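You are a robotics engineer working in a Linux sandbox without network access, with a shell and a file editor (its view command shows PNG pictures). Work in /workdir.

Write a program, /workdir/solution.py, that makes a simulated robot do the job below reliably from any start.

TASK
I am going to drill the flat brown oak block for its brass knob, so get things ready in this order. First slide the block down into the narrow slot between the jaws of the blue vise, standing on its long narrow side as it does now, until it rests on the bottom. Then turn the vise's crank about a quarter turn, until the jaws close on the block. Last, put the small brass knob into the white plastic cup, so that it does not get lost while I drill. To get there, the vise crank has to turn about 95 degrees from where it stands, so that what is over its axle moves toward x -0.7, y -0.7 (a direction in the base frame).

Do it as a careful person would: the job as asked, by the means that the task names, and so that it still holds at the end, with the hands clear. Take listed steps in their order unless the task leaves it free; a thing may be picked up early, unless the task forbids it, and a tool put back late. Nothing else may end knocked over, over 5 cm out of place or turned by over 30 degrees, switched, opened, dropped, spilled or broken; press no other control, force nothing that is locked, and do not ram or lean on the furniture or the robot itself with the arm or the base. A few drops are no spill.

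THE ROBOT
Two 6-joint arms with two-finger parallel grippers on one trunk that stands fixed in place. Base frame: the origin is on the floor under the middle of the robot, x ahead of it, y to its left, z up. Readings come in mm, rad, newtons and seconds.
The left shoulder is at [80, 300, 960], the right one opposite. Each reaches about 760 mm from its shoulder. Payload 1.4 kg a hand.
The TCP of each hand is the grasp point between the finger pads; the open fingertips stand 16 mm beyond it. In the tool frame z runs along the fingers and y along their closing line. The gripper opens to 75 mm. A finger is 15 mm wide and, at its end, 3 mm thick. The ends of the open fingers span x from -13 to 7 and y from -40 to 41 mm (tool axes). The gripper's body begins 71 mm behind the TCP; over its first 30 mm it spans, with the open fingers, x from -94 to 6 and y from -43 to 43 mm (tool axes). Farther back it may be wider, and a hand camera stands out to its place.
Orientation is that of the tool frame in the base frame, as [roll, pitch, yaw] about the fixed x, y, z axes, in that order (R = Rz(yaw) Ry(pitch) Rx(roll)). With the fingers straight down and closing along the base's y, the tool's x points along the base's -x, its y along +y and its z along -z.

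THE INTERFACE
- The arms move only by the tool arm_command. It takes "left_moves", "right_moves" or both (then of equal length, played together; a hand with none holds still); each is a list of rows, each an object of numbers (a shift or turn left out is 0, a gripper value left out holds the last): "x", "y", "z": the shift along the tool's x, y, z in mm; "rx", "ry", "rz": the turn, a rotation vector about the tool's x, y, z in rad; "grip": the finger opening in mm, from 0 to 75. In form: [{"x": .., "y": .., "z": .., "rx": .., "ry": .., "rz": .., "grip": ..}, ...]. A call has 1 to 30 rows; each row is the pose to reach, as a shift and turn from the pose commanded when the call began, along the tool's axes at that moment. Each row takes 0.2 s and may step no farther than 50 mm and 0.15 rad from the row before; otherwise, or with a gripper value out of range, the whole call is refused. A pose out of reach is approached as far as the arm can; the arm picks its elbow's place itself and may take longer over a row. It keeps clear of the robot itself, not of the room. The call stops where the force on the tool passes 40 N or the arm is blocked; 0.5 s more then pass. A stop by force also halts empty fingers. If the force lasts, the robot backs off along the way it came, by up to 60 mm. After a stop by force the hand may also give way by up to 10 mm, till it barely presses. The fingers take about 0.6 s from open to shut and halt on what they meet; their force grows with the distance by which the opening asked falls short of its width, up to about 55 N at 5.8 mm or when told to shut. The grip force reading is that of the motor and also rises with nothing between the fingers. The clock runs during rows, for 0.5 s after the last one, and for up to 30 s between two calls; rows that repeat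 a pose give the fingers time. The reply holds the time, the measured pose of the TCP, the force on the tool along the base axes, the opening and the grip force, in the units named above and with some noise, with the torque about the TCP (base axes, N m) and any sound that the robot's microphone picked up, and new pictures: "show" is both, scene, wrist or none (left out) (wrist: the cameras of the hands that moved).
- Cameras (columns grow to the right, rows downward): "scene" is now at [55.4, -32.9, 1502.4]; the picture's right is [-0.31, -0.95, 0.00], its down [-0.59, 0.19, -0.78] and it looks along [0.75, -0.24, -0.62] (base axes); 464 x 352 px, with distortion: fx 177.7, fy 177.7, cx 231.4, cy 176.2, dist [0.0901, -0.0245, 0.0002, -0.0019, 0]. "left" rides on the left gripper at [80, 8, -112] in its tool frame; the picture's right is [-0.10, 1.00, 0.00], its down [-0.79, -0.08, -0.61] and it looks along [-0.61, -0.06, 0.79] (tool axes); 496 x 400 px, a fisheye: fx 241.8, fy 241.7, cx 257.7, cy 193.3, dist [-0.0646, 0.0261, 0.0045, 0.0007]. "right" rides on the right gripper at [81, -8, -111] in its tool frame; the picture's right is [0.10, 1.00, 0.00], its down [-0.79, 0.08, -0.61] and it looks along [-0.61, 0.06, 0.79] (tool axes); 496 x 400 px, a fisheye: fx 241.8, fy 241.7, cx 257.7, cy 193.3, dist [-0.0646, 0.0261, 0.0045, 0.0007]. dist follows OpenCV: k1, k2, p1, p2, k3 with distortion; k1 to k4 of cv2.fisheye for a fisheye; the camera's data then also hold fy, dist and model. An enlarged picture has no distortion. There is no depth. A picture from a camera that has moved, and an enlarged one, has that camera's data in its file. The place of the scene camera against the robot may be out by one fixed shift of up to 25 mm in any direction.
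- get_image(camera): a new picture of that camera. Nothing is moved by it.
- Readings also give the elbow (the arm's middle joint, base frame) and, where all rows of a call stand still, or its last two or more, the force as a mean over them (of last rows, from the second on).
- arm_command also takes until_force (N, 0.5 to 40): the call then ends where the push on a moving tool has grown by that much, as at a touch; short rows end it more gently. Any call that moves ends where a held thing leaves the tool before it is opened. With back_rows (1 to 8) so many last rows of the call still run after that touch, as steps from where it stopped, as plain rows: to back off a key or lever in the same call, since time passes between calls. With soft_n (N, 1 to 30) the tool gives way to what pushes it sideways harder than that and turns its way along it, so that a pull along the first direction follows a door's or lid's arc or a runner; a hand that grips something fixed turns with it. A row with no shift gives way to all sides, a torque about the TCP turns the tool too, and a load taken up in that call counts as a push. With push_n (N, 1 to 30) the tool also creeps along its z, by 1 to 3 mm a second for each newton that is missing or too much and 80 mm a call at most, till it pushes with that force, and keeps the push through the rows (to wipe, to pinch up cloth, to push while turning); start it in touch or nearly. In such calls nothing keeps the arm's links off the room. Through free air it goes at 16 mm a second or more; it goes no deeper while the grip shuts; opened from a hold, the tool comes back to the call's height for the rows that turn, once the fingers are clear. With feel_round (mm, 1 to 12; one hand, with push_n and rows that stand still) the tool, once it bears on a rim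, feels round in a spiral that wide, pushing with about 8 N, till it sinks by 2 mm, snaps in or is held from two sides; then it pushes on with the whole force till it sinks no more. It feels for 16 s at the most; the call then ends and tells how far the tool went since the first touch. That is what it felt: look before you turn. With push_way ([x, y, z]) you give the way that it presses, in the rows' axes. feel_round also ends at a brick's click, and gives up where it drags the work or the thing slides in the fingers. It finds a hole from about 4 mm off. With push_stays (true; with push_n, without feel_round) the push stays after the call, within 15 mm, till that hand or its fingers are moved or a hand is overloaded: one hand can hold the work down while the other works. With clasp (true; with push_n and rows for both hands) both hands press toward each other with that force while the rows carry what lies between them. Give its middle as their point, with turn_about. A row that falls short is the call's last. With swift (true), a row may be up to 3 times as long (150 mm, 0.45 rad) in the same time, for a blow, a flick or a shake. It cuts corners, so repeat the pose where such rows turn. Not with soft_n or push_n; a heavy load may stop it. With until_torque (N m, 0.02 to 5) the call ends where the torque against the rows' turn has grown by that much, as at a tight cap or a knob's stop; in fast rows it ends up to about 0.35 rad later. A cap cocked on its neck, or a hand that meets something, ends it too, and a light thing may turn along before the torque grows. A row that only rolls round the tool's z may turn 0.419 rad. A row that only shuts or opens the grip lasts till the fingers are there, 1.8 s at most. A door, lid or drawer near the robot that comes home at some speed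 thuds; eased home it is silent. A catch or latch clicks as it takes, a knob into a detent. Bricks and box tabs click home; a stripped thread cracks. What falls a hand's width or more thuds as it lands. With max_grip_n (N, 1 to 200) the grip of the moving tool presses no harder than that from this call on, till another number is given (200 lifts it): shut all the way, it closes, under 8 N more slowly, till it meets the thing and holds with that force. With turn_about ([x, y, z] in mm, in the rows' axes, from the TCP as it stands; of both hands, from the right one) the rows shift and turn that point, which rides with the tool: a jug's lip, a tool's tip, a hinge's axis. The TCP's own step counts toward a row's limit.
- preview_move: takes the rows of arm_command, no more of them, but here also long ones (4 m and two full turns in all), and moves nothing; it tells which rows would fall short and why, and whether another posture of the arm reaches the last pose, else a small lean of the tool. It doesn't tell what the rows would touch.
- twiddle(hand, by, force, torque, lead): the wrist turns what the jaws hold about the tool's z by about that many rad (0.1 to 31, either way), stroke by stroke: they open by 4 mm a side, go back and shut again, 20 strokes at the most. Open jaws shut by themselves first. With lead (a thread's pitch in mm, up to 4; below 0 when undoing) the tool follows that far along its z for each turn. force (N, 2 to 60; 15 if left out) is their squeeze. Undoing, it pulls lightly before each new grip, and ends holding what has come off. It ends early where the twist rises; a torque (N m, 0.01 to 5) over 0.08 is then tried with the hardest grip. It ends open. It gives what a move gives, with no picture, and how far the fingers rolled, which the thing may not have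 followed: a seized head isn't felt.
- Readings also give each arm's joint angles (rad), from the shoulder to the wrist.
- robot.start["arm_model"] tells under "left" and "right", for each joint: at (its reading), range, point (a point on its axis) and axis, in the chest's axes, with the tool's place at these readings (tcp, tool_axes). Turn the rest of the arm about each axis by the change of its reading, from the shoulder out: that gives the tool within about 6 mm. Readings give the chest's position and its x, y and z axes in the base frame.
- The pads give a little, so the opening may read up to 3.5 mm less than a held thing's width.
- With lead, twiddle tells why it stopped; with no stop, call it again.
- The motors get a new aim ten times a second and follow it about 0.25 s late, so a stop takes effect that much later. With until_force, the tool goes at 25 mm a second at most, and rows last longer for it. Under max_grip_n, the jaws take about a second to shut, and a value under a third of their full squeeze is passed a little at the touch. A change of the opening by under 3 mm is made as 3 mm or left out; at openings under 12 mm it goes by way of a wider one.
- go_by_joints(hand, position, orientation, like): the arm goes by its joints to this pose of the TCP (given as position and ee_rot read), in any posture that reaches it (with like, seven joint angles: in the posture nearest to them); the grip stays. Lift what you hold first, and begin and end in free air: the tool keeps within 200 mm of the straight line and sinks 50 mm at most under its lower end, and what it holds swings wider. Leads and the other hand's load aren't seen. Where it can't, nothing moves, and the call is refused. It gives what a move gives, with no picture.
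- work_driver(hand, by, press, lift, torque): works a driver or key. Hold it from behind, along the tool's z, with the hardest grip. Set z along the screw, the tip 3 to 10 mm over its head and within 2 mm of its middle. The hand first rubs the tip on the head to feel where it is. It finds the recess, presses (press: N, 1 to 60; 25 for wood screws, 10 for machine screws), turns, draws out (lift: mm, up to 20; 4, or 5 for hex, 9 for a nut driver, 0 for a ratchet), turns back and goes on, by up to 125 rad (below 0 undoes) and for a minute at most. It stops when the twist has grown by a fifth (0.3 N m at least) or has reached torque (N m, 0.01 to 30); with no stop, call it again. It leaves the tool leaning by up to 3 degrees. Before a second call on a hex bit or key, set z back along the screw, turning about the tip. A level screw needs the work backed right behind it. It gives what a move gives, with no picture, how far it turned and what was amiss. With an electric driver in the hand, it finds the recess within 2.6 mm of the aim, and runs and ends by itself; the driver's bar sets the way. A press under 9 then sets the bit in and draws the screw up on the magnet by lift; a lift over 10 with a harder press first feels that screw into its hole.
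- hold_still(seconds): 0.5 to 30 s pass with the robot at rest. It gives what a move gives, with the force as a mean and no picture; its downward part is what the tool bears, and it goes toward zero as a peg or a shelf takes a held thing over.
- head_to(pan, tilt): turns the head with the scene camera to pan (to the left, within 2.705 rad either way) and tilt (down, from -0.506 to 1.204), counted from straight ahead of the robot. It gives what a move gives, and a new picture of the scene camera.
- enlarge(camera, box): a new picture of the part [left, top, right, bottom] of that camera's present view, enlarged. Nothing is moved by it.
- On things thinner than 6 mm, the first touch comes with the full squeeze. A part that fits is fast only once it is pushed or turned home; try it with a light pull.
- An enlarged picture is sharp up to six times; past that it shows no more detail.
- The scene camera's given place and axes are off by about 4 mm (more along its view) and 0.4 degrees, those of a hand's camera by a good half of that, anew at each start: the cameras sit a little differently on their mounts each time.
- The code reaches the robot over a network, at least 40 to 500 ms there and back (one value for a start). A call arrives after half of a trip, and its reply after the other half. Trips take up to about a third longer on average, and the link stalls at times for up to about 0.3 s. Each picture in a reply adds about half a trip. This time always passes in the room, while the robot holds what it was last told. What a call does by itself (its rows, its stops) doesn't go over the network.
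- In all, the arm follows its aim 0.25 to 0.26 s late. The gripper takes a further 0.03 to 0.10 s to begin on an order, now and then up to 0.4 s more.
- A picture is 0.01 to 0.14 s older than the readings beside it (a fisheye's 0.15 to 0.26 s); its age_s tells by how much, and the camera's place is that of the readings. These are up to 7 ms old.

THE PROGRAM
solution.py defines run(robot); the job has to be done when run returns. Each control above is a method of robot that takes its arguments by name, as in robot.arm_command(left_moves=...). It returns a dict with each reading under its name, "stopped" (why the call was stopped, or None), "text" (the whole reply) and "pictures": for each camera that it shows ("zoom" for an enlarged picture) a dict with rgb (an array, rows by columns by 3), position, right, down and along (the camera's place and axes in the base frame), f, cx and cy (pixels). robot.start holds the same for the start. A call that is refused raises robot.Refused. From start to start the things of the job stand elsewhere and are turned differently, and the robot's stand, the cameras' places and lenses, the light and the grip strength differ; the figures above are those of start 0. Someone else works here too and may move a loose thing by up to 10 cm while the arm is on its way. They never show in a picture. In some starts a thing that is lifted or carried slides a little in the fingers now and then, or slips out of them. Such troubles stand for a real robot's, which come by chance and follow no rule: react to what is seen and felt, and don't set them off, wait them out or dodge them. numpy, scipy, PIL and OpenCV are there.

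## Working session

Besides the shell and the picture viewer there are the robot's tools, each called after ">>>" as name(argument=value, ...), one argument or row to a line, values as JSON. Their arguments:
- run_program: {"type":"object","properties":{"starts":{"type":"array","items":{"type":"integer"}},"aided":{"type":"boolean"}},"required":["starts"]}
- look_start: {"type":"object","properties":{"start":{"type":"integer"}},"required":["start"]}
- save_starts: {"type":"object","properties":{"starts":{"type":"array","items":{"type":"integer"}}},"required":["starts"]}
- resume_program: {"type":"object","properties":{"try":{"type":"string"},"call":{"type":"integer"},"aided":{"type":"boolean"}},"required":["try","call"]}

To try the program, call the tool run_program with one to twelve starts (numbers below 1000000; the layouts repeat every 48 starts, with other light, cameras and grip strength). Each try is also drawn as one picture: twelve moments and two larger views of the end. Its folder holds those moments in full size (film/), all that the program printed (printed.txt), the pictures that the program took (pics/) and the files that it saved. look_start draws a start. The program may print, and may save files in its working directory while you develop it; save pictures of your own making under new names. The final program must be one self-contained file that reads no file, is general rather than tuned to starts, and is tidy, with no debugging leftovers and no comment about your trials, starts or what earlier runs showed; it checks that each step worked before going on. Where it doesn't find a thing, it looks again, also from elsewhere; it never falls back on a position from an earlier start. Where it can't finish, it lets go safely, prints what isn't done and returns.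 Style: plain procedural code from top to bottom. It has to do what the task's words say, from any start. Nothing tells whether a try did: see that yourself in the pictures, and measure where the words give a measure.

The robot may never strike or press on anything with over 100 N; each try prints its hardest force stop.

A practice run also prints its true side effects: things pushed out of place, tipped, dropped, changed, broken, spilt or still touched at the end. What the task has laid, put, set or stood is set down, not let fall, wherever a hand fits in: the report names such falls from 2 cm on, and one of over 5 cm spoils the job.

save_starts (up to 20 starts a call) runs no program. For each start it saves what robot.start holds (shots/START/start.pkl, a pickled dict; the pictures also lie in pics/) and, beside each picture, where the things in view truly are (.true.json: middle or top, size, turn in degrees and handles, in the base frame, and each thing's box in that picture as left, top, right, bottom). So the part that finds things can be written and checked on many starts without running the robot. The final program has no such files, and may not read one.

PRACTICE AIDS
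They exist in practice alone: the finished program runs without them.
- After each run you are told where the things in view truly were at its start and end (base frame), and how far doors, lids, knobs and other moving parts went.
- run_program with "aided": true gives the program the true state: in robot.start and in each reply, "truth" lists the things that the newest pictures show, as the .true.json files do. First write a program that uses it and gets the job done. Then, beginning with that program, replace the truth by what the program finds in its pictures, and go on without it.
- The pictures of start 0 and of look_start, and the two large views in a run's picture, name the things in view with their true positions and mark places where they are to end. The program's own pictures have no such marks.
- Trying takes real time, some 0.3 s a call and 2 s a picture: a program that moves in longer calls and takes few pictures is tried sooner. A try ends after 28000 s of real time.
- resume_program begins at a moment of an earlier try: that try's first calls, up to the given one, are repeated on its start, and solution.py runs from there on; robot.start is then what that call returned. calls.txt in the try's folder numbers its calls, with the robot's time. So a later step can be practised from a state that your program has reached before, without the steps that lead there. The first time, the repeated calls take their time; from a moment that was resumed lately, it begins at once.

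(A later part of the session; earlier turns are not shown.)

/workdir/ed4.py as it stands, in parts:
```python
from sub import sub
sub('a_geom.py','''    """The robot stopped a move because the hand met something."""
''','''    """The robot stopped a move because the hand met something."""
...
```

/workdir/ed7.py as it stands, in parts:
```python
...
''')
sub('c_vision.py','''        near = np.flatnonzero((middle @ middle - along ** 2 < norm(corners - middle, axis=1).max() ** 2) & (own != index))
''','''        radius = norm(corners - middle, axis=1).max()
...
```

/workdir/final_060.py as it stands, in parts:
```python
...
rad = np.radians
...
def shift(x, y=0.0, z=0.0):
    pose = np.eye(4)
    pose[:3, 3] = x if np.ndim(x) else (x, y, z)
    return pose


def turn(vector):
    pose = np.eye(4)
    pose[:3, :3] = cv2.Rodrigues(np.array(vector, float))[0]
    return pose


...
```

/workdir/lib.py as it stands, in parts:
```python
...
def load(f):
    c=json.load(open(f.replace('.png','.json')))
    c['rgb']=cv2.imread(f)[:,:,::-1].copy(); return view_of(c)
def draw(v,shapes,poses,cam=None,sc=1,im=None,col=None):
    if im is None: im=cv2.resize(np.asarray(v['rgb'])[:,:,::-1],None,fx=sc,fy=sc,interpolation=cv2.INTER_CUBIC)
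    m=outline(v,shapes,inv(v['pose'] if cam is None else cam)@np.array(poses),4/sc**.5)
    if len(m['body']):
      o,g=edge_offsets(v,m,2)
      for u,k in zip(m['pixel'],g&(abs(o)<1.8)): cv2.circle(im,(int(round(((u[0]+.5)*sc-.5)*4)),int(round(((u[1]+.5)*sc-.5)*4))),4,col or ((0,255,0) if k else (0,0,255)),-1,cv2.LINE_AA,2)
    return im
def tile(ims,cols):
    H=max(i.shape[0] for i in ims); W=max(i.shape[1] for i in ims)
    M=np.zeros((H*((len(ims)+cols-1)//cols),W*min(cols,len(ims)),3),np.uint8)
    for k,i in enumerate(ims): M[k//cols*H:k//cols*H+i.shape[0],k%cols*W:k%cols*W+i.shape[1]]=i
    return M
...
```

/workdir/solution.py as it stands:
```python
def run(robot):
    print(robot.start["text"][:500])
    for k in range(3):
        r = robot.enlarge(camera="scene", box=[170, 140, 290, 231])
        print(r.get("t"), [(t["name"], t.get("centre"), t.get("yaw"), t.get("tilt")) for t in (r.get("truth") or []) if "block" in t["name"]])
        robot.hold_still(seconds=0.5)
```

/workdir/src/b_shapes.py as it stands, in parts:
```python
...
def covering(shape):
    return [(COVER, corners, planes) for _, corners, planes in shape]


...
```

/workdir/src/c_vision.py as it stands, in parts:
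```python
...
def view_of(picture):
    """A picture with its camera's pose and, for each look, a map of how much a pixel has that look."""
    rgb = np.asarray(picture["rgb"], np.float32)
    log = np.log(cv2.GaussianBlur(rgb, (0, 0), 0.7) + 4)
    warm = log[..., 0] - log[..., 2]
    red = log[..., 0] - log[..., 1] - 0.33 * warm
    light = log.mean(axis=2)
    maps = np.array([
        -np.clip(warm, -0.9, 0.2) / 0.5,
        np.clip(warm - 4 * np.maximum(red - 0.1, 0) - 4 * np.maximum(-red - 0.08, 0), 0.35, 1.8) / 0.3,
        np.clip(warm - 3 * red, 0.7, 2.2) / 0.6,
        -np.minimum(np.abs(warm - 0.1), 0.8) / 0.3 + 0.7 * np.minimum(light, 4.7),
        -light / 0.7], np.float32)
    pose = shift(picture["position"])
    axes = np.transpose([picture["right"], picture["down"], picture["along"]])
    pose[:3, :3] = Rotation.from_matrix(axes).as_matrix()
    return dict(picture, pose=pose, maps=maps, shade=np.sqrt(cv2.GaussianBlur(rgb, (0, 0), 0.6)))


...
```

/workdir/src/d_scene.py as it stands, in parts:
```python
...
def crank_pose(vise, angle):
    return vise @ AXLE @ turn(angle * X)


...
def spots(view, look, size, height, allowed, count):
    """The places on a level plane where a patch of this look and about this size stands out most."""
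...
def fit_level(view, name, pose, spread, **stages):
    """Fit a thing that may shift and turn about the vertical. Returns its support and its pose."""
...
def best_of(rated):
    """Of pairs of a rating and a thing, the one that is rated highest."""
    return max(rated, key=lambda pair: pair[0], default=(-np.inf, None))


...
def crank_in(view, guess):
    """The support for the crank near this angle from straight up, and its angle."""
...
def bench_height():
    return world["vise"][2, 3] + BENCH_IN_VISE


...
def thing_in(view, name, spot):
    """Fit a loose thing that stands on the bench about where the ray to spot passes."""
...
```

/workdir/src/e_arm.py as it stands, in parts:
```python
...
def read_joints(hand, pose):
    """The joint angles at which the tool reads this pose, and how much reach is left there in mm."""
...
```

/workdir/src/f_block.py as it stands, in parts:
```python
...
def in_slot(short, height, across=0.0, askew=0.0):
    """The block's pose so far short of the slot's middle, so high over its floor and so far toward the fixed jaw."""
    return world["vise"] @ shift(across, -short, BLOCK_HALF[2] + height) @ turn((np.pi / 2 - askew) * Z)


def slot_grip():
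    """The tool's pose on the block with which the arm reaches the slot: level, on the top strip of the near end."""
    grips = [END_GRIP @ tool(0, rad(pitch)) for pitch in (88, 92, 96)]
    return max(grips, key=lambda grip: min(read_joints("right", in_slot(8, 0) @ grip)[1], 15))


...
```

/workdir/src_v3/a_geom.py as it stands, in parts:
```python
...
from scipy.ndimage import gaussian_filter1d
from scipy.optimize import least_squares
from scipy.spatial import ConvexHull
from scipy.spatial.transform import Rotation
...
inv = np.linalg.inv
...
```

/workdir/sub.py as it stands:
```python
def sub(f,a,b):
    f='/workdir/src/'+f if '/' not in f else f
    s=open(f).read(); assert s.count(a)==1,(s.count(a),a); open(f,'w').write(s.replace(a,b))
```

>>> resume_program(
  try="060_start39",
  call=60,
  aided=true,
)

```text
start 39: the program ran to its end; ended at 66 s after 6 calls; force stops 0; side effects: oak block on the floor; picture: runs/067_start39/film.png
truly, at the start (base frame, mm): oak block middle [584.0, -249.0, 917.0], turned 87.0 degrees; vise jaws top [731.0, -66.0, 958.0], turned -135.0 degrees; vise crank middle [625.0, 40.0, 960.0], turned to 0.0 degrees (shut 0.0, open 360.0); cabinet knob middle [425.0, -487.0, 893.0], turned 9.0 degrees; oil measuring cup middle [523.0, -537.0, 930.0], turned -28.0 degrees; drive sprocket middle [380.0, -582.0, 886.0], turned 45.0 degrees; rag cabinet top drawer middle [631.0, -419.0, 713.0], slid to -0.0 (shut 0.0, open 392.0); drive sprocket middle [281.0, -681.0, 886.0], turned 45.0 degrees; vise jaw middle [700.0, -35.0, 968.0], slid to 0.0 (shut 0.0, open 42.0)
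truly, at the end (base frame, mm): oak block middle [525.0, -100.0, 15.0], turned -74.0 degrees; vise jaws top [731.0, -66.0, 958.0], turned -135.0 degrees; vise crank middle [625.0, 40.0, 960.0], turned to 0.0 degrees (shut 0.0, open 360.0); oil measuring cup middle [523.0, -537.0, 930.0], turned -28.0 degrees; vise jaw middle [700.0, -35.0, 968.0], slid to 0.0 (shut 0.0, open 42.0); flower pot middle [877.0, -354.0, 925.0], turned 45.0 degrees; sponge middle [887.0, -151.0, 896.0]; rag cabinet top drawer middle [631.0, -419.0, 713.0], slid to -0.0 (shut 0.0, open 392.0)
truly, parts that move: vise crank turns from 0 (shut) to 360 (open) degrees: 0 at the start, 0 to 0 on the way, 0 at the end; rag cabinet top drawer slides from 0 (shut) to 392 (open) mm: -0 at the start, -0 to -0 on the way, -0 at the end; vise jaw slides from 0 (shut) to 42 (open) mm: 0 at the start, 0 to 0 on the way, 0 at the end
t: 62.2
left_position: [230.4, 520.9, 1047.7]
left_ee_rot: [3.133, 0.295, -2.239]
left_contact_force: [0.9, -0.1, -0.7]
left_torque: [0.08, 0.02, 0.02]
left_gripper_width: 74.9
left_grip_force: 0.1
left_joint angles: [-0.909, -0.045, 0.0, 1.588, 1.304, 1.578, -0.005]
left_elbow: [64.8, 306.1, 1223.9]
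right_position: [548.8, -234.7, 1037.9]
right_ee_rot: [0.281, 1.491, 0.32]
right_contact_force: [-1.7, -1.5, -2.2]
right_torque: [0.03, -0.04, 0.06]
right_gripper_width: 0.0
right_grip_force: 38.1
r
None [('oak block', [399.0, -95.0, 320.0], 153.0, 146)]
None [('oak block', [525.0, -100.0, 15.0], -74.0, 90)]
None [('oak block', [525.0, -100.0, 15.0], -74.0, 90)]
```

```bash
cd /workdir; cp final_060.py solution.py; cat > t29.py <<'EOF'
from lib import *
P='runs/060_start42/pics/'
V=shift(695.9,-31.1,958)@turn(rad(-45)*Z)
v=load(P+'172_zoom.png')
for n,(x,y) in dict(top=(230,135),side=(215,150),end=(295,190),bench=(420,270),bench2=(440,120),blue=(170,180),anvil=(330,115)).items():
    r=v['rgb'][y-2:y+3,x-2:x+3].reshape(-1,3).mean(0); l=np.log(r+4); w=l[0]-l[2]; print(n,r.round(),'warm %.2f red %.2f'%(w,l[0]-l[1]-0.33*w),v['maps'][:,y,x])
v=load(P+'019_zoom.png')
for n,(x,y) in dict(top=(190,105),side=(165,140),end=(238,175),bench=(330,160),bench2=(130,165),cup=(280,30)).items():
    r=v['rgb'][y-2:y+3,x-2:x+3].reshape(-1,3).mean(0); l=np.log(r+4); w=l[0]-l[2]; print(n,r.round(),'warm %.2f red %.2f'%(w,l[0]-l[1]-0.33*w),v['maps'][:,y,x])
v=load('runs/060_start39/pics/051_zoom.png')
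for n,(x,y) in dict(top=(215,100),side=(190,130),end=(245,190),bench=(350,200)).items():
    r=v['rgb'][y-2:y+3,x-2:x+3].reshape(-1,3).mean(0); l=np.log(r+4); w=l[0]-l[2]; print(n,r.round(),'warm %.2f red %.2f'%(w,l[0]-l[1]-0.33*w),v['maps'][:,y,x])
EOF
python3 t29.py
```

```text
top [255. 255. 189.] warm 0.29 red -0.10 [-0.4  1.2  1.2  2.6 -7.8]
side [255. 187. 111.] warm 0.81 red 0.04 [-0.4  2.7  1.2  0.9 -7.4]
end [254. 184.  99.] warm 0.92 red 0.02 [-0.4  3.1  1.5  0.6 -7.3]
bench [255. 255. 252.] warm 0.01 red -0.00 [-0.   1.2  1.2  3.  -7.9]
bench2 [255. 255. 231.] warm 0.10 red -0.03 [-0.2  1.2  1.2  3.3 -7.9]
blue [167. 247. 255.] warm -0.41 red -0.24 [ 0.8  1.2  1.2  1.6 -7.7]
anvil [255. 245. 203.] warm 0.22 red -0.04 [-0.4  1.2  1.2  2.9 -7.8]
top [255. 255. 202.] warm 0.23 red -0.08 [-0.4  1.2  1.2  2.9 -7.8]
side [254. 253. 158.] warm 0.47 red -0.15 [-0.4  1.2  1.5  2.1 -7.7]
end [254. 173.  93.] warm 0.97 red 0.05 [-0.4  3.3  1.4  0.6 -7.3]
bench [255. 255. 255.] warm -0.00 red -0.00 [ 0.   1.2  1.2  3.  -7.9]
bench2 [255. 254. 205.] warm 0.21 red -0.07 [-0.4  1.2  1.2  2.9 -7.8]
cup [255. 255. 255.] warm 0.00 red 0.00 [-0.   1.2  1.2  3.  -7.9]
top [193. 151.  87.] warm 0.77 red -0.02 [-0.4  2.6  1.4  1.1 -7.1]
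side [143. 107.  62.] warm 0.80 red 0.01 [-0.4  2.7  1.3  0.9 -6.6]
end [116.  82.  44.] warm 0.91 red 0.03 [-0.4  3.   1.4  0.4 -6.2]
bench [191. 164. 113.] warm 0.51 red -0.02 [-0.4  1.7  1.2  1.9 -7.2]
```

```bash
cd /workdir; cat > t30.py <<'EOF'
from lib import *
P='runs/060_start42/pics/'
V=shift(695.9,-31.1,958)@turn(rad(-45)*Z)
v=load(P+'007_zoom.png'); s,p=fit_level(v,'vise',V,(10,10,12,0.05)); world['vise']=p; print('vise %.2f'%s,(inv(V)@p)[:3,3])
ims=[draw(v,[VISE],[p])]
v=load(P+'008_zoom.png'); s,a=best_of(crank_in(v,g) for g in rad(np.arange(-180,180,30))); print('crank %.2f'%s,np.degrees(a)); world['crank']=crank_pose(p,a)
for f in ('172_zoom','009_zoom'):
    v=load(P+f+'.png'); s,b=best_of(fit_level(v,'block',in_slot(sh,0,ac),(4,4,2,0.05)) for sh in (0,12) for ac in (-2,4)); print(f,'inslot %.2f'%s,(inv(in_slot(0,0))@b)[:3,3])
    ims.append(draw(v,[BLOCK,covering(VISE)],[b,p]))
for f,n,c in (('019_zoom','block',(595,-141,917)),('017_zoom','knob',(515,-351,893)),('011_zoom','cup',(710,-246,930))):
    v=load(P+f+'.png'); s,b=thing_in(v,n,np.array(c,float)); print(n,'%.2f'%s,b[:3,3]-c); ims.append(draw(v,[SHAPES[n]],[b]))
v=load(P+'018_zoom.png')
for n,(look,size,h) in {"block": (OAK, 70, 35), "knob": (BRASS, 28, 13), "cup": (WHITE, 90, 50)}.items(): print(n,spots(v,look,size,bench_height()+h,in_work_area,5)[:,:2].round().tolist())
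cv2.imwrite('m.png',tile(ims,3))
EOF
python3 t30.py; cat > ed8.py <<'EOF'
from sub import sub
sub('c_vision.py','''    log = np.log(cv2.GaussianBlur(rgb, (0, 0), 0.7) + 4)
    warm = log[..., 0] - log[..., 2]
    red = log[..., 0] - log[..., 1] - 0.33 * warm
    light = log.mean(axis=2)
''','''    smooth = cv2.GaussianBlur(rgb, (0, 0), 0.7)
    log, burnt = np.log(smooth + 4), np.clip((smooth - 240) / 12, 0, 1)
    warm = log[..., 0] - log[..., 2]
    red = log[..., 0] - log[..., 1] - 0.33 * warm
    # Where red and green are burnt out, wood is truly redder and warmer than it shows.
    red = np.maximum(red, red * (1 - burnt[..., 0]))
    woody = warm + 0.4 * burnt[..., 0] * burnt[..., 1]
    light = log.mean(axis=2)
''')
sub('c_vision.py','np.clip(warm - 4 * np.maximum(red - 0.1, 0)','np.clip(woody - 4 * np.maximum(red - 0.1, 0)')
sub('a_geom.py','from scipy.optimize import least_squares\n','')
EOF
grep -c least_squares src/*.py | tr '\n' ' '; python3 ed8.py; echo; python3 t30.py
```

```text
vise 0.90 [ -1.8 -13.4   4.4]
crank 0.99 0.43322064175732716
172_zoom inslot 0.47 [-20.2  20.3  -7.1]
009_zoom inslot 0.00 [-0.  2.  0.]
block 0.54 [-11.   -8.3   3.9]
knob 0.99 [-11.7  -9.1   5.5]
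cup 0.00 [-5.   1.7  4.4]
block [[540.0, -170.0], [457.0, -667.0], [850.0, -349.0], [482.0, -346.0], [526.0, -593.0]]
knob [[511.0, -365.0], [635.0, -130.0], [555.0, -167.0], [585.0, -188.0]]
cup [[392.0, -518.0], [627.0, -200.0], [591.0, -560.0], [464.0, -199.0], [312.0, -345.0]]
src/a_geom.py:1 src/b_shapes.py:0 src/c_vision.py:0 src/d_scene.py:0 src/e_arm.py:0 src/f_block.py:0 src/g_crank.py:0 src/h_knob.py:0 src/z_run.py:0 
vise 0.90 [ -1.8 -13.4   4.4]
crank 0.99 0.43322064175732716
172_zoom inslot 0.97 [-1.9 -2.2  0.3]
009_zoom inslot 0.01 [2.3 4.6 0. ]
block 0.88 [-10.1  -8.5   3. ]
knob 0.98 [-10.9  -9.7   4.5]
cup 0.00 [-5.   1.7  4.4]
block [[552.0, -166.0], [485.0, -349.0], [459.0, -669.0], [807.0, -377.0], [663.0, -315.0]]
knob [[505.0, -363.0], [572.0, -181.0]]
cup [[392.0, -518.0], [627.0, -200.0], [591.0, -560.0], [464.0, -199.0], [312.0, -345.0]]
```

View /workdir/m.png

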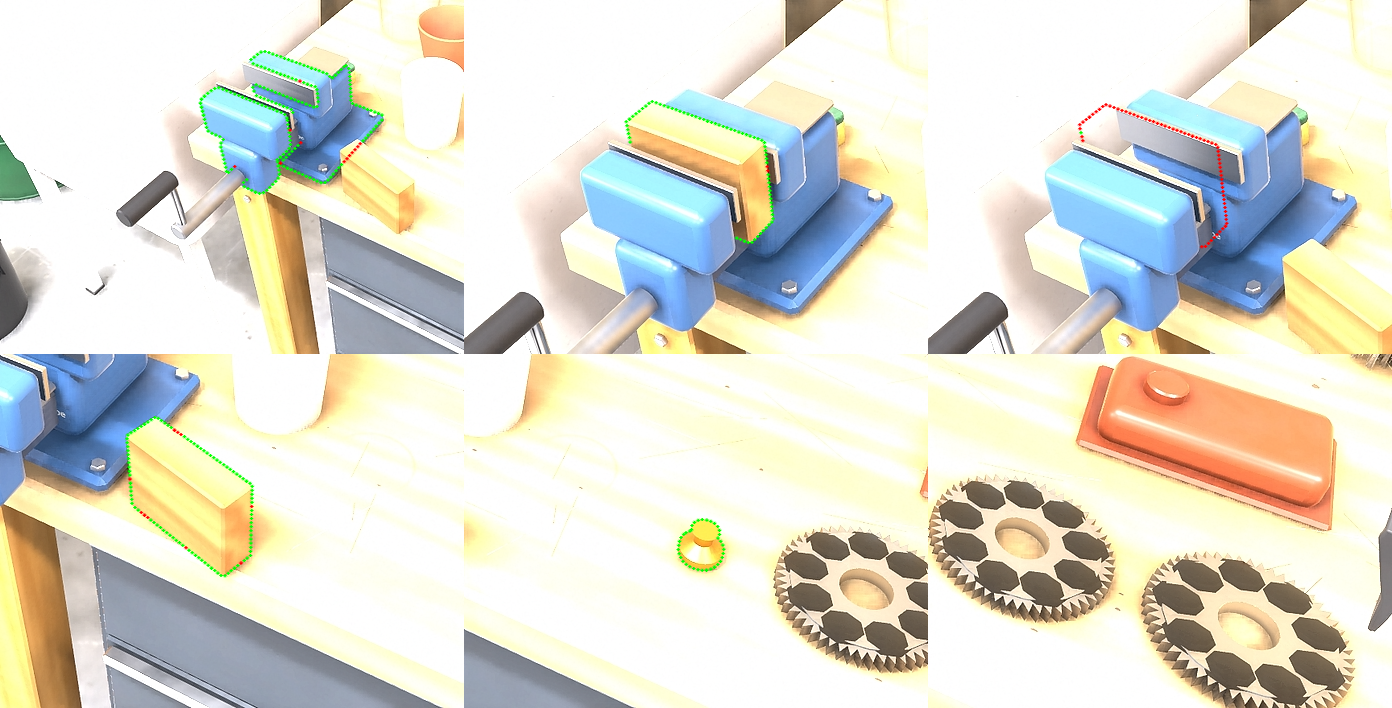

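```bash
cd /workdir; cat > ed9.py <<'EOF'
from sub import sub
sub('c_vision.py','''    # Where red and green are burnt out, wood is truly redder and warmer than it shows.
    red = np.maximum(red, red * (1 - burnt[..., 0]))
    woody = warm + 0.4 * burnt[..., 0] * burnt[..., 1]
''','''    # Where red and green are burnt out, wood is truly redder and warmer than it shows.
    red = np.maximum(red, red * (1 - burnt[..., 0]))
    glare = burnt[..., 0] * burnt[..., 1]
    woody, tint = warm + 0.4 * glare, np.abs(warm * (1 + glare) - 0.1 * (1 - glare))
''')
sub('c_vision.py','-np.minimum(np.abs(warm - 0.1), 0.8) / 0.3','-np.minimum(tint, 0.8) / 0.3')
EOF
python3 ed9.py; sed -i "s/('011_zoom','cup'/('016_zoom','cup'/" t30.py; python3 t30.py | tail -4
```

```text
cup 0.99 [-11.8  -8.4   5.9]
block [[552.0, -166.0], [485.0, -349.0], [459.0, -669.0], [807.0, -377.0], [663.0, -315.0]]
knob [[505.0, -363.0], [572.0, -181.0]]
cup [[719.0, -255.0], [602.0, -551.0], [689.0, -416.0], [302.0, -401.0], [385.0, -316.0]]
```

```bash
cd /workdir; cat > t31.py <<'EOF'
from lib import *
stands=[(731.3,-66.4,-45),(695.9,-31.1,-45),(731.3,4.3,-45),(766.6,39.6,-45),(564,270,0),(614,220,0),(614,270,0)]
def pose(short,h,psi):
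    L=np.clip(105-short,0,100); return in_slot(short,h,-(50-L/2)*np.sin(psi),psi), 42-30*np.cos(psi)-L*np.sin(psi)
for x,y,a in stands:
    world['vise']=shift(x,y,958)@turn(rad(a)*Z); g=slot_grip(); print((x,y),'pitch %.0f'%np.degrees(np.arccos(-g[2,2])))
    for h in (72,14,0):
        row=[]
        for short in (8,20,35,50,65,80):
            for psi in rad(np.arange(0,40)):
                p,play=pose(short,h,psi)
                if read_joints('right',p@g)[1]>4: break
            row.append('%d: %2.0f° play %3.0f (s0 %3.0f)'%(short,np.degrees(psi),play,read_joints('right',pose(short,h,0)[0]@g)[1]))
        print('   h%2d'%h,' | '.join(row))
EOF
python3 t31.py; cat lay.py | head -20; grep -h "vise jaws top" runs/*/printed.txt | head -1; python3 - <<'EOF'
import json,glob,collections
c=collections.defaultdict(set)
for f in glob.glob('/workdir/shots/*/pics/000_scene.true.json'):
    t=json.load(open(f)); t=t.get('things',t) if isinstance(t,dict) else t
    for x in t:
        if x['name']=='vise jaws': c[tuple(x['top'][:2])].add(int(f.split('/')[3])%48)
for k,v in c.items(): print(k,sorted(v))
EOF
```

```text
(731.3, -66.4) pitch 88
   h72 8:  0° play  12 (s0  45) | 20:  0° play  12 (s0  54) | 35:  0° play  12 (s0  65) | 50:  0° play  12 (s0  75) | 65:  0° play  12 (s0  86) | 80:  0° play  12 (s0  96)
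   h14 8:  0° play  12 (s0  66) | 20:  0° play  12 (s0  75) | 35:  0° play  12 (s0  86) | 50:  0° play  12 (s0  97) | 65:  0° play  12 (s0 108) | 80:  0° play  12 (s0 112)
   h 0 8:  0° play  12 (s0  70) | 20:  0° play  12 (s0  79) | 35:  0° play  12 (s0  90) | 50:  0° play  12 (s0 101) | 65:  0° play  12 (s0 112) | 80:  0° play  12 (s0 112)
(695.9, -31.1) pitch 88
   h72 8:  0° play  12 (s0  70) | 20:  0° play  12 (s0  80) | 35:  0° play  12 (s0  91) | 50:  0° play  12 (s0 102) | 65:  0° play  12 (s0 113) | 80:  0° play  12 (s0 123)
   h14 8:  0° play  12 (s0  92) | 20:  0° play  12 (s0 102) | 35:  0° play  12 (s0 114) | 50:  0° play  12 (s0 125) | 65:  0° play  12 (s0 128) | 80:  0° play  12 (s0 125)
   h 0 8:  0° play  12 (s0  96) | 20:  0° play  12 (s0 106) | 35:  0° play  12 (s0 118) | 50:  0° play  12 (s0 130) | 65:  0° play  12 (s0 128) | 80:  0° play  12 (s0 125)
(731.3, 4.3) pitch 88
   h72 8:  0° play  12 (s0  31) | 20:  0° play  12 (s0  41) | 35:  0° play  12 (s0  53) | 50:  0° play  12 (s0  64) | 65:  0° play  12 (s0  76) | 80:  0° play  12 (s0  87)
   h14 8:  0° play  12 (s0  51) | 20:  0° play  12 (s0  61) | 35:  0° play  12 (s0  73) | 50:  0° play  12 (s0  86) | 65:  0° play  12 (s0  98) | 80:  0° play  12 (s0 110)
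   h 0 8:  0° play  12 (s0  55) | 20:  0° play  12 (s0  65) | 35:  0° play  12 (s0  77) | 50:  0° play  12 (s0  90) | 65:  0° play  12 (s0 102) | 80:  0° play  12 (s0 114)
(766.6, 39.6) pitch 92
   h72 8:  4° play   5 (s0  -1) | 20:  0° play  12 (s0   9) | 35:  0° play  12 (s0  21) | 50:  0° play  12 (s0  34) | 65:  0° play  12 (s0  46) | 80:  0° play  12 (s0  58)
   h14 8:  0° play  12 (s0  15) | 20:  0° play  12 (s0  26) | 35:  0° play  12 (s0  39) | 50:  0° play  12 (s0  52) | 65:  0° play  12 (s0  64) | 80:  0° play  12 (s0  77)
   h 0 8:  0° play  12 (s0  18) | 20:  0° play  12 (s0  29) | 35:  0° play  12 (s0  42) | 50:  0° play  12 (s0  55) | 65:  0° play  12 (s0  68) | 80:  0° play  12 (s0  80)
(564, 270) pitch 96
   h72 8: 11° play  -6 (s0 -25) | 20:  8° play   0 (s0 -19) | 35:  5° play   6 (s0 -11) | 50:  3° play   9 (s0  -3) | 65:  0° play  12 (s0   4) | 80:  0° play  12 (s0  11)
   h14 8:  6° play   2 (s0 -12) | 20:  3° play   8 (s0  -5) | 35:  1° play  11 (s0   3) | 50:  0° play  12 (s0  11) | 65:  0° play  12 (s0  18) | 80:  0° play  12 (s0  25)
   h 0 8:  5° play   4 (s0 -10) | 20:  3° play   8 (s0  -3) | 35:  0° play  12 (s0   5) | 50:  0° play  12 (s0  13) | 65:  0° play  12 (s0  21) | 80:  0° play  12 (s0  28)
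(614, 220) pitch 96
   h72 8: 17° play -15 (s0 -41) | 20: 14° play  -8 (s0 -35) | 35: 11° play  -1 (s0 -29) | 50:  8° play   5 (s0 -23) | 65:  6° play   8 (s0 -17) | 80:  4° play  10 (s0 -11)
   h14 8: 11° play  -6 (s0 -28) | 20:  9° play  -1 (s0 -23) | 35:  6° play   5 (s0 -16) | 50:  4° play   8 (s0 -10) | 65:  3° play  10 (s0  -4) | 80:  1° play  12 (s0   2)
   h 0 8: 10° play  -4 (s0 -26) | 20:  8° play   0 (s0 -21) | 35:  6° play   5 (s0 -14) | 50:  4° play   8 (s0  -8) | 65:  2° play  11 (s0  -2) | 80:  1° play  12 (s0   4)
(614, 270) pitch 96
   h72 8: 33° play -36 (s0 -65) | 20: 26° play -22 (s0 -59) | 35: 20° play -10 (s0 -52) | 50: 16° play  -2 (s0 -45) | 65: 13° play   4 (s0 -38) | 80: 10° play   8 (s0 -31)
   h14 8: 23° play -24 (s0 -53) | 20: 19° play -14 (s0 -47) | 35: 15° play  -5 (s0 -39) | 50: 11° play   2 (s0 -32) | 65:  9° play   6 (s0 -25) | 80:  6° play  10 (s0 -18)
   h 0 8: 22° play -22 (s0 -51) | 20: 18° play -13 (s0 -45) | 35: 14° play  -4 (s0 -37) | 50: 11° play   2 (s0 -30) | 65:  8° play   7 (s0 -23) | 80:  6° play  10 (s0 -16)
import json,numpy as np
def things(s):
    T={}
    for c in ['scene','left','right']:
        for t in json.load(open(f'shots/{s}/pics/000_{c}.true.json'))['things']: T.setdefault(t['name'],t)
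    return T
def vise(T):
    v=np.array(T['vise jaws']['top']); y=np.radians(T['vise jaws']['yaw']+90); n=np.array([np.cos(y),np.sin(y),0]); return v,n,np.cross([0,0,1],n)
if __name__=='__main__':
  for s in range(36):
    T=things(s)
    if 'vise jaws' not in T: print(s,list(T)); continue
    v,n,a=vise(T); f=lambda k:'(%4d,%4d)'%((T[k]['centre']-v)@n,(T[k]['centre']-v)@a) if k in T else '    -     '
    b=T.get('oak block'); ny=np.degrees(np.arctan2(n[1],n[0]))
    az=lambda k:'%4d/%3d'%(np.hypot(T[k]['centre'][0]-60,T[k]['centre'][1]+300),np.degrees(np.arctan2(T[k]['centre'][1]+300,T[k]['centre'][0]-60))) if k in T else '   -    '
    print('%2d'%s,v[:2].astype(int),'blk',f('oak block'),az('oak block'),'yaw %4d rel n %4d'%((b['yaw']+90)%180-90,(b['yaw']-ny+90)%180-90) if b else '','knob',f('cabinet knob'),az('cabinet knob'),'cup',f('oil measuring cup'),az('oil measuring cup'),' '.join(k[:6]+f(k).replace(' ','') for k in T if k[:4] not in('vise','oak ','cabi','oil ','rag ') and 'centre' in T[k] and T[k]['centre'][2]>870))
(696.0, -31.0) [3, 5, 13, 20, 22, 27, 34, 37, 40, 42, 44]
(731.0, 4.0) [1, 6, 7, 8, 9, 12, 14, 15, 16, 18, 23, 28, 29, 31, 32, 33, 35, 36, 38, 41, 43, 45, 46]
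(731.0, -66.0) [0, 2, 11, 17, 25, 30, 39]
(767.0, 40.0) [10, 19, 21]
(564.0, 270.0) [4, 24, 26]
(614.0, 220.0) [47]
```

```bash
cd /workdir; ls; wc -l src/*; cat src/f_block.py
```

```text
__pycache__
build.sh
dev.py
dev2.py
e1.py
e10.py
e11.py
e12.py
e13.py
e14.py
e2.py
e20.py
e21.py
e22.py
e23.py
e24.py
e25.py
e26.py
e3.py
e30.py
e31.py
e32.py
e33.py
e4.py
e5.py
e6.py
e7.py
e8.py
e9.py
ed1.py
ed2.py
ed3.py
ed4.py
ed5.py
ed6.py
ed7.py
ed8.py
ed9.py
final_060.py
hooks.py
kin.py
lay.py
lg.sh
lib.py
m.png
mont.py
pics
r2.py
runs
shots
solution.py
src
src_v1
src_v2
src_v3
st.sh
start0
sub.py
sumrun.sh
t1.py
t10.py
t11.py
t12.py
t13.py
t14.py
t15.py
t16.py
t17.py
t18.py
t19.py
t2.py
t20.py
t21.py
t22.py
t23.py
t24.py
t25.py
t26.py
t27.py
t28.py
t29.py
t3.py
t30.py
t31.py
t4.py
t5.py
t6.py
t7.py
t8.py
t9.py
tab.py
vfit.pkl
vfit.py
vfit2.pkl
vfit2.py
vfit3.pkl
vfit3.py
vfit4.pkl
vfit4.py
vfit5.pkl
vfit5.py
vis.py
vm.py
   76 src/a_geom.py
   60 src/b_shapes.py
  214 src/c_vision.py
  156 src/d_scene.py
  385 src/e_arm.py
  375 src/f_block.py
  113 src/g_crank.py
  102 src/h_knob.py
   74 src/z_run.py
 1555 total


# ---------------------------------------------------------------- holding things

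WEIGHTS = {"block": 1.5, "knob": 0.8}


def holder():
    """The hand that holds a thing, if one does."""
    return next((hand for hand, arm in arms.items() if arm["held"]), None)


def held_pose():
    return tool_pose(holder()) @ arms[holder()]["held"][1]


def tool_for(pose):
    """The tool's pose at which the held thing has this pose."""
    return pose @ inv(arms[holder()]["held"][1])


def spare_reach(pose):
    return joints_for(holder(), tool_for(pose))[1]


def bear(share):
    """Allow for the hand taking up (1) or being relieved of (-1) the weight of what it holds."""
    arm = arms[holder()]
    name, seat = arm["held"]
    arm["lag"] = arm["lag"] + force_lag(holder(), arm["q"], seat[:3, 3], share * WEIGHTS[name] * Z)


def grasp(robot, hand, name, narrowest, widest):
    if not narrowest < set_grip(robot, hand, 0, max_grip_n=200) < widest:
        raise Trouble(f"the fingers did not close on the {name}")
    pose, thing = tool_pose(hand), world.pop(name)
    if name == "block":
        skew = np.cross(thing[:3, 1], pose[:3, 1])
        thing = turned(thing, skew / np.sinc(np.arcsin(norm(skew)) / np.pi))
    seat = inv(pose) @ thing
    seat[1, 3] = 0
    arms[hand].update(held=(name, seat), resting_place=pose @ seat)
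    bear(1)


def carry(robot, goal, **options):
    move(robot, holder(), tool_for(goal), **options)


def set_down(robot, place):
    """Lower the held thing onto its place until that bears it."""
    carry(robot, shift(5 * Z) @ place, step=8, within=2)
    bear(-1)
    carry(robot, shift(-3 * Z) @ place, step=3, tries=1, free=False)


def let_go(robot, opening=55):
    open_fingers(robot, holder(), opening)
    forget_held(holder())


# ---------------------------------------------------------------- the block

END_GRIP = shift(-44, 0, 31.5)
# Places across the slot and slants in it, from flush with the fixed jaw to the one that takes the least reach.
SEATS = [(7, 0), (3, 0), (0, 0), (-4, 0), (-2.5, rad(2)), (-1.2, rad(4)), (0, rad(6))]
FLOOR_HALF = 19


def ends_of(block):
    """The standing block's two level frames, x along its length."""
    return [shift(block[:3, 3]) @ turn((heading(block[:3, 0]) + half) * Z) for half in (0, np.pi)]


def lies_flat(block):
    return abs(block[2, 1]) > 0.7


def stood_up(block):
    """The block standing on the bench on its long narrow side, where it is now."""
    return shift(0, 0, bench_height() + BLOCK_HALF[2] - block[2, 3]) @ ends_of(block)[0]


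def righting(block):
    """Poses that lift the block straight up and then bring it upright, a little over the bench."""
    upright = shift(20 * Z) @ stood_up(block)
    lifted = shift((upright - block)[:3, 3]) @ block
    return [lifted, between(lifted, upright, 0.5), upright]


def in_slot(short, height, across=0.0, askew=0.0):
    """The block's pose so far short of the slot's middle, so high over its floor and so far toward the fixed jaw."""
    return world["vise"] @ shift(across, -short, BLOCK_HALF[2] + height) @ turn((np.pi / 2 - askew) * Z)


def slot_grip():
    """The tool's pose on the block with which the arm reaches the slot: level, on the top strip of the near end."""
    grips = [END_GRIP @ tool(0, rad(pitch)) for pitch in (88, 92, 96)]
    return max(grips, key=lambda grip: min(read_joints("right", in_slot(8, 0) @ grip)[1], 15))


def approach_of(grip):
    """Poses relative to the block on the way to a grip: two to look from, and the grip."""
    if grip[2, 2] > -0.2:
        return [shift(-85, 0, 35) @ grip, shift(-45, 0, 3) @ grip, grip]
    return [shift(0, 0, 55) @ grip @ shift(0, 0, -45), shift(0, 0, 20) @ grip @ shift(0, 0, -30), grip]


def opening_for(grip):
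    return min(75, 58 + 40 * abs(heading(grip[:3, 2])))


def grip_leeway(block, grip, hand="right"):
    poses = [block @ pose for pose in approach_of(grip)] + [shift(25 * Z) @ block @ grip]
    return leeway(hand, poses, obstacles(["block"]), opening=opening_for(grip))


def block_room(poses):
    """How far the block stays from the vise and the other things at these poses."""
    corners = list(itertools.product((-50, -25, 0, 25, 50), (-15, 15), (-33, 33)))
    return gap(np.vstack([apply(pose, corners) for pose in poses]), obstacles(["block"], bench=False)).min()


def straddle(askew, pitch, back, depth):
    """A grip so deep over the block's top and so far back from its middle, rated by the open fingers' room."""
    sunk = (depth + 7 * np.sin(pitch)) / np.cos(pitch)
    grip = shift(-back, 0, BLOCK_HALF[2] - depth) @ turn(askew * Z)
    grip = grip @ shift(np.clip(np.sin(pitch) * (sunk - 24) / 2, 0, min(15, 38 - back))) @ tool(0, pitch)
    pads = [(x, side * opening_for(grip) / 2, z) for side in (-1, 1) for x in (-13, 7) for z in range(16, -57, -8)]
    block = np.eye(4)[None], -BLOCK_HALF[None], BLOCK_HALF[None]
    grips = [grip @ shift(0, -aside * askew, 0) for aside in (0, 7, 14)]
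    return best_of((gap(apply(grip, pads), block).min(), grip) for grip in grips)


def squared(grip):
    """Where the block gets to, from where it stood, as the fingers close on it askew."""
    askew = heading(grip[:3, 2])
    return turned(shift(0, grip[1, 3]), askew * Z, (grip[0, 3], 0, 0)) @ shift(15 * abs(askew))


def slanting_grip(block):
    """The best slanting grip on the standing block's top: its rating, and the hand, the block's frame and the grip."""
    askews, pitches = rad((0, 10, -10, 20, -20, 28, -28, 35, -35, 42, -42)), rad((20, 30, 40, 48, 55, 62, 70, 78))
    grips = []
    for askew, pitch, back, depth in itertools.product(askews, pitches, (0, 12, 25, 38), (15, 8, 3)):
        room, grip = straddle(askew, pitch, back, depth)
        cost = 20 * abs(askew) + back / depth + (0.25 + abs(askew)) * (15 - depth) + 2 * max(8 - room, 0)
        for end in ends_of(block):
            if room > 4 and 20 - cost > best_of(grips)[0] and joints_for("right", end @ grip)[1] > 5:
                spare, brush = min(grip_leeway(end, grip), 20), max(8 - block_room([end @ squared(grip)]), 0)
                rating = spare - cost - 4 * max(9 - spare, 0) - brush - 3 * max(brush - 12, 0)
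                if spare > -8:
                    grips.append((rating, ("right", end, grip)))
    return best_of(grips)


def corner_grip(block):
    """Like slanting_grip, with either hand, on a corner of the lying block that juts over the bench's edge."""
    grips, boxes = [], obstacles(["block"])
    for back, depth, pitch in itertools.product((30, 38, 46), (20, 12, 4), rad((75, 60, 90, 45, 30))):
        grip, cost = shift(-back, 0, BLOCK_HALF[2] - depth) @ tool(0, pitch), 0.1 * (back - depth)
        for hand, end in itertools.product(SIDE, (block @ turn(np.pi * axis) for axis in (0 * X, X, Y, Z))):
            if (inv(world["vise"]) @ end @ grip)[0, 3] < BENCH_EDGE and -cost > best_of(grips)[0]:
                room = min(leeway(hand, [pose @ grip for pose in righting(end)], boxes, opening=30),
                           grip_leeway(end, grip, hand))
                if room > 1:
                    grips.append((1.5 * min(room - 10, 0) - cost, (hand, end, grip)))
    return best_of(grips)


def turning_place(hand, end, grip):
    """Where to set the block down from another grip so that the level grip fits."""
    vise, level, boxes = world["vise"], slot_grip(), obstacles(["block"])
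    start, square = stood_up(end) @ squared(grip), inv(squared(grip)) @ grip
    places = []
    for inward, along, yaw in itertools.product((30, 15), np.arange(-380, -120, 20), rad((45, 35, 20, 5))):
        place = stood_up(vise @ shift(inward, along) @ turn(yaw * Z))
        length = norm((place - start)[:3, 3]) + 80 * norm(turn_of(inv(start) @ place))
        way = [shift(20 * Z) @ between(start, place, share) for share in np.linspace(0, 1, int(length / 25) + 2)]
        cost, lacks = 0.04 * length - 0.1 * inward, [18 - block_room(way), 25 - block_room([place])]
        if -cost - norm(np.maximum(lacks, 0)) > best_of(places)[0]:
            lacks += [3 * (22 - grip_leeway(place, level)), 20 - grip_leeway(place, square, hand),
                      15 - leeway(hand, [pose @ square for pose in way], boxes)]
            places.append((-cost - norm(np.maximum(lacks, 0)), place))
    return best_of(places)[1]


def take_block(robot, hand, end, grip):
    world["block"] = end
    close_in(robot, hand, "block", approach_of(grip), opening_for(grip))
    grasp(robot, hand, "block", 26, 33)


def turn_block(robot, hand, end, grip):
    """Lift the block a little and stand it so that one end faces the right arm."""
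    place = turning_place(hand, end, grip)
    take_block(robot, hand, end, grip)
    lifted, _, upright = righting(held_pose())
    if lies_flat(lifted):
        carry(robot, lifted, step=10, tries=1)
    carry(robot, upright, step=10, tries=1)
    carry(robot, shift(20 * Z) @ place, step=18, tries=1)
    arms[hand]["resting_place"] = place
    must_see(robot, hand, "block", overhead=True)
    set_down(robot, place)
    let_go(robot)
    withdraw(robot, hand, 50, 30)


def way_down_to(pose):
    return [shift(35 * Z) @ pose @ shift(0, 0, -80), shift(15 * Z) @ pose @ shift(0, 0, -20), pose]


def swinging_push(block):
    """The rating of a push that swings one end of the standing block away from the arm, and the closed hand's poses."""
    plans = []
    for end, pitch, swing in itertools.product(ends_of(block), rad((45, 52, 60)), rad((30, 20))):
        radial = wrap(from_shoulder(end) - heading(end[:3, 0]))
        side = np.sign(radial)
        swung = [turned(end, side * angle * Z, (-50, 0, 0)) for angle in np.linspace(0, swing, 4)]
        hand = shift(0, 0, -10) @ tool(from_shoulder(end), pitch) @ shift(5, 0, -16)
        poses = way_down_to(shift(apply(end, (38, -side * 32, 0))) @ hand)
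        poses += [shift(apply(pose, (38, -side * 15, 0))) @ hand for pose in swung]
        room = min(leeway("right", poses, obstacles(["block"]), opening=0), 3 * block_room(swung) - 15)
        if room > -3:
            plans.append((min(room, 15) - 10 * (abs(radial) - swing), poses))
    return best_of(plans)


def pushed(block, point, stroke):
    """Where the lying block gets to when a finger takes one of its points along."""
    for _ in range(4):
        lever = block[:3, :3] @ point
        block = shift(stroke / 4) @ turned(block, np.cross(lever, stroke / 4) / (lever @ lever + 45 ** 2), point)
    return block


def edging_push(block):
    """Like swinging_push, to bring a corner of the lying block over the bench's edge."""
    plans, to_vise = [], inv(world["vise"])
    for face, aside, length in itertools.product((X, -X, Z, -Z), (-0.6, 0, 0.6), (15, 30, 45, 60)):
        point, outward = (face + aside * np.cross(Y, face)) * BLOCK_HALF, block[:3, :3] @ face
        after, unturned = pushed(block, point, -length * outward), shift(-length * outward) @ block
        now, then, farthest = ((to_vise @ pose)[0, 3] - BENCH_EDGE for pose in (block, after, unturned))
        if farthest < 10 or then > now + 3 or block_room([after]) < 5:
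            continue
        gain = max(corner_grip(after)[0], -25) - 0.3 * abs(then - 20) - 0.05 * length
        for askew, pitch in itertools.product(rad((0, 20, -20, 40, -40)), rad((35, 48, 60))):
            hand = shift(apply(block, point) + 13 * Z) @ tool(from_shoulder(block) + askew, pitch) @ shift(0, 0, 4)
            poses = way_down_to(shift(30 * outward) @ hand)
            poses += [shift((12 - share * length) * outward) @ hand for share in (0, 0.5, 1)]
            room = min(leeway("right", poses[:3], obstacles(bench=False), opening=0),
                       leeway("right", poses, obstacles(["block"]), opening=0) + 5)
            if room > 3:
                spare = joints_for("right", poses[2])[1]
                plans.append((gain + min(room, 8) + 0.2 * min(spare, 35) - 3 * abs(askew), poses))
    return best_of(plans)


def push_block(robot, poses):
    """Bring the closed hand down beside the block through the first three poses, and push through the others."""
    poses = [inv(world["block"]) @ pose for pose in poses]
    close_in(robot, "right", "block", poses[:3], 0)
    path = [world["block"] @ pose for pose in poses[2:]]
    follow(robot, "right", [joints_for("right", between(a, b, share))[0] for a, b in zip(path, path[1:])
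                            for share in (0.25, 0.5, 0.75, 1)], free=False)
    move(robot, "right", path[1], step=10, tries=1)
    withdraw(robot, "right", 70, 20)


def nearest_in_reach(least, height, *seat):
    """The block's pose at this height that is as little short of the slot's middle as the arm allows."""
    poses = [in_slot(short, height, *seat) for short in range(least, 80, 2)]
    return next((pose for pose in poses if spare_reach(pose) > 4), poses[-1])


def align_in_slot(robot, least, height, within):
    for _ in range(4):
        goal = nearest_in_reach(least, height)
        carry(robot, goal, step=10, within=within / 2)
        must_see(robot, "right", "block", overhead=True)
        corners = apply(inv(goal) @ held_pose(), [(x, 0, -BLOCK_HALF[2]) for x in (-50, 50)])
        if np.abs(corners[:, 1]).max() < within:
            return
    if np.abs(corners[:, 1]).max() > 2 * within:
        raise Trouble("the block can't be lined up with the slot")


def seat_in_slot(robot):
    """Bring the block's middle over the slot's short floor, and lower it until it rests there."""
    for _ in range(4):
        seat = next((seat for seat in SEATS if spare_reach(in_slot(4, 5, *seat)) > 4), SEATS[-1])
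        carry(robot, nearest_in_reach(0, 6, *seat), step=5, tries=1, free=False)
        must_see(robot, "right", "block", overhead=True)
        if abs((inv(in_slot(0, 0)) @ held_pose())[0, 3]) < FLOOR_HALF - 9:
            break
    bear(-1)
    for depth in (3, 6, 9):
        carry(robot, nearest_in_reach(0, -depth, *seat), step=3, tries=1, free=False)
        must_see(robot, "right", "block", overhead=True)
        along, _, height = (inv(in_slot(0, 0)) @ held_pose())[:3, 3]
        if height < 2.5 and abs(along) < FLOOR_HALF - 3:
            return
    if height > 8 or abs(along) > FLOOR_HALF - 3:
        raise Trouble("the block does not come to rest on the slot's floor")


def way_to_vise(start):
    """Poses that bring the block beside the vise, as low and as far from the bench's edge as there is room, and up."""
    top, boxes = JAW_TOP + 14 - BENCH_IN_VISE, obstacles()
    for rise, inward in itertools.product((55, 70, 90, 120, top), (45, 30, 15, 0)):
        stops = [shift(rise * Z) @ start] + [in_slot(125, BENCH_IN_VISE + height, inward) for height in (rise, top)]
        way = [between(a, b, share) for a, b in zip(stops, stops[1:]) for share in np.linspace(0.1, 1, 10)]
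        if block_room(way) > 14 and leeway("right", map(tool_for, way), boxes, opening=30) > 16:
            break
    return stops


def slide_into_slot(robot):
    lifted, beside, raised = way_to_vise(ends_of(held_pose())[0])
    carry(robot, lifted, step=12, tries=1)
    carry(robot, beside, step=20, tries=1)
    carry(robot, raised, step=20)
    must_see(robot, "right", "block", first=True, overhead=True)
    align_in_slot(robot, 35, JAW_TOP + 10, 2.5)
    align_in_slot(robot, 20, 40, 3)
    align_in_slot(robot, 0, 14, 3)
    seat_in_slot(robot)
    let_go(robot)
    withdraw(robot, "right", 20, 70)


def block_is_in_slot(robot):
    """Whether the head camera sees the block standing on the bottom of the slot."""
    view = close_up(robot, world["vise"][:3, 3] + 30 * Z, 110)
    support, pose = best_of(fit_level(view, "block", in_slot(short, 0, across), (4, 4, 2, 0.05))
                            for short in (0, 12) for across in (-2, 4))
    along, across, height = (inv(in_slot(0, 0)) @ pose)[:3, 3]
    if support < 0.7 or abs(along) > FLOOR_HALF + 3 or abs(across) > 10 or abs(height) > 6:
        return False
    world["block"] = pose
    return True


def make_block_ready(robot):
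    """Bring the block a step nearer to standing where the level grip fits: by another grip, or else by a push."""
    block = world["block"]
    plan_grip, plan_push = (corner_grip, edging_push) if lies_flat(block) else (slanting_grip, swinging_push)
    grip_rating, grip = plan_grip(block)
    push_rating, push = plan_push(block) if grip_rating < -8 else best_of([])
    if push_rating > grip_rating:
        push_block(robot, push)
    elif grip:
        turn_block(robot, *grip)
    else:
        raise Trouble("the block can't be reached where it is")


def block_into_vise(robot):
    """One go at the block: stand it in the slot, or else make it easier to take. Returns whether it is in."""
    if block_is_in_slot(robot):
        return True
    for name in ("cup", "knob"):
        look_again(robot, name)
    find_on_bench(robot, "block")
    if abs(world["block"][2, 0]) > 0.7:
        raise Trouble("the block stands on its end")
    grip = slot_grip()
    end = max(ends_of(world["block"]), key=lambda end: grip_leeway(end, grip))
    if lies_flat(world["block"]) or grip_leeway(end, grip) < 12:
        make_block_ready(robot)
        return False
    take_block(robot, "right", end, grip)
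    slide_into_slot(robot)
    return block_is_in_slot(robot)
```

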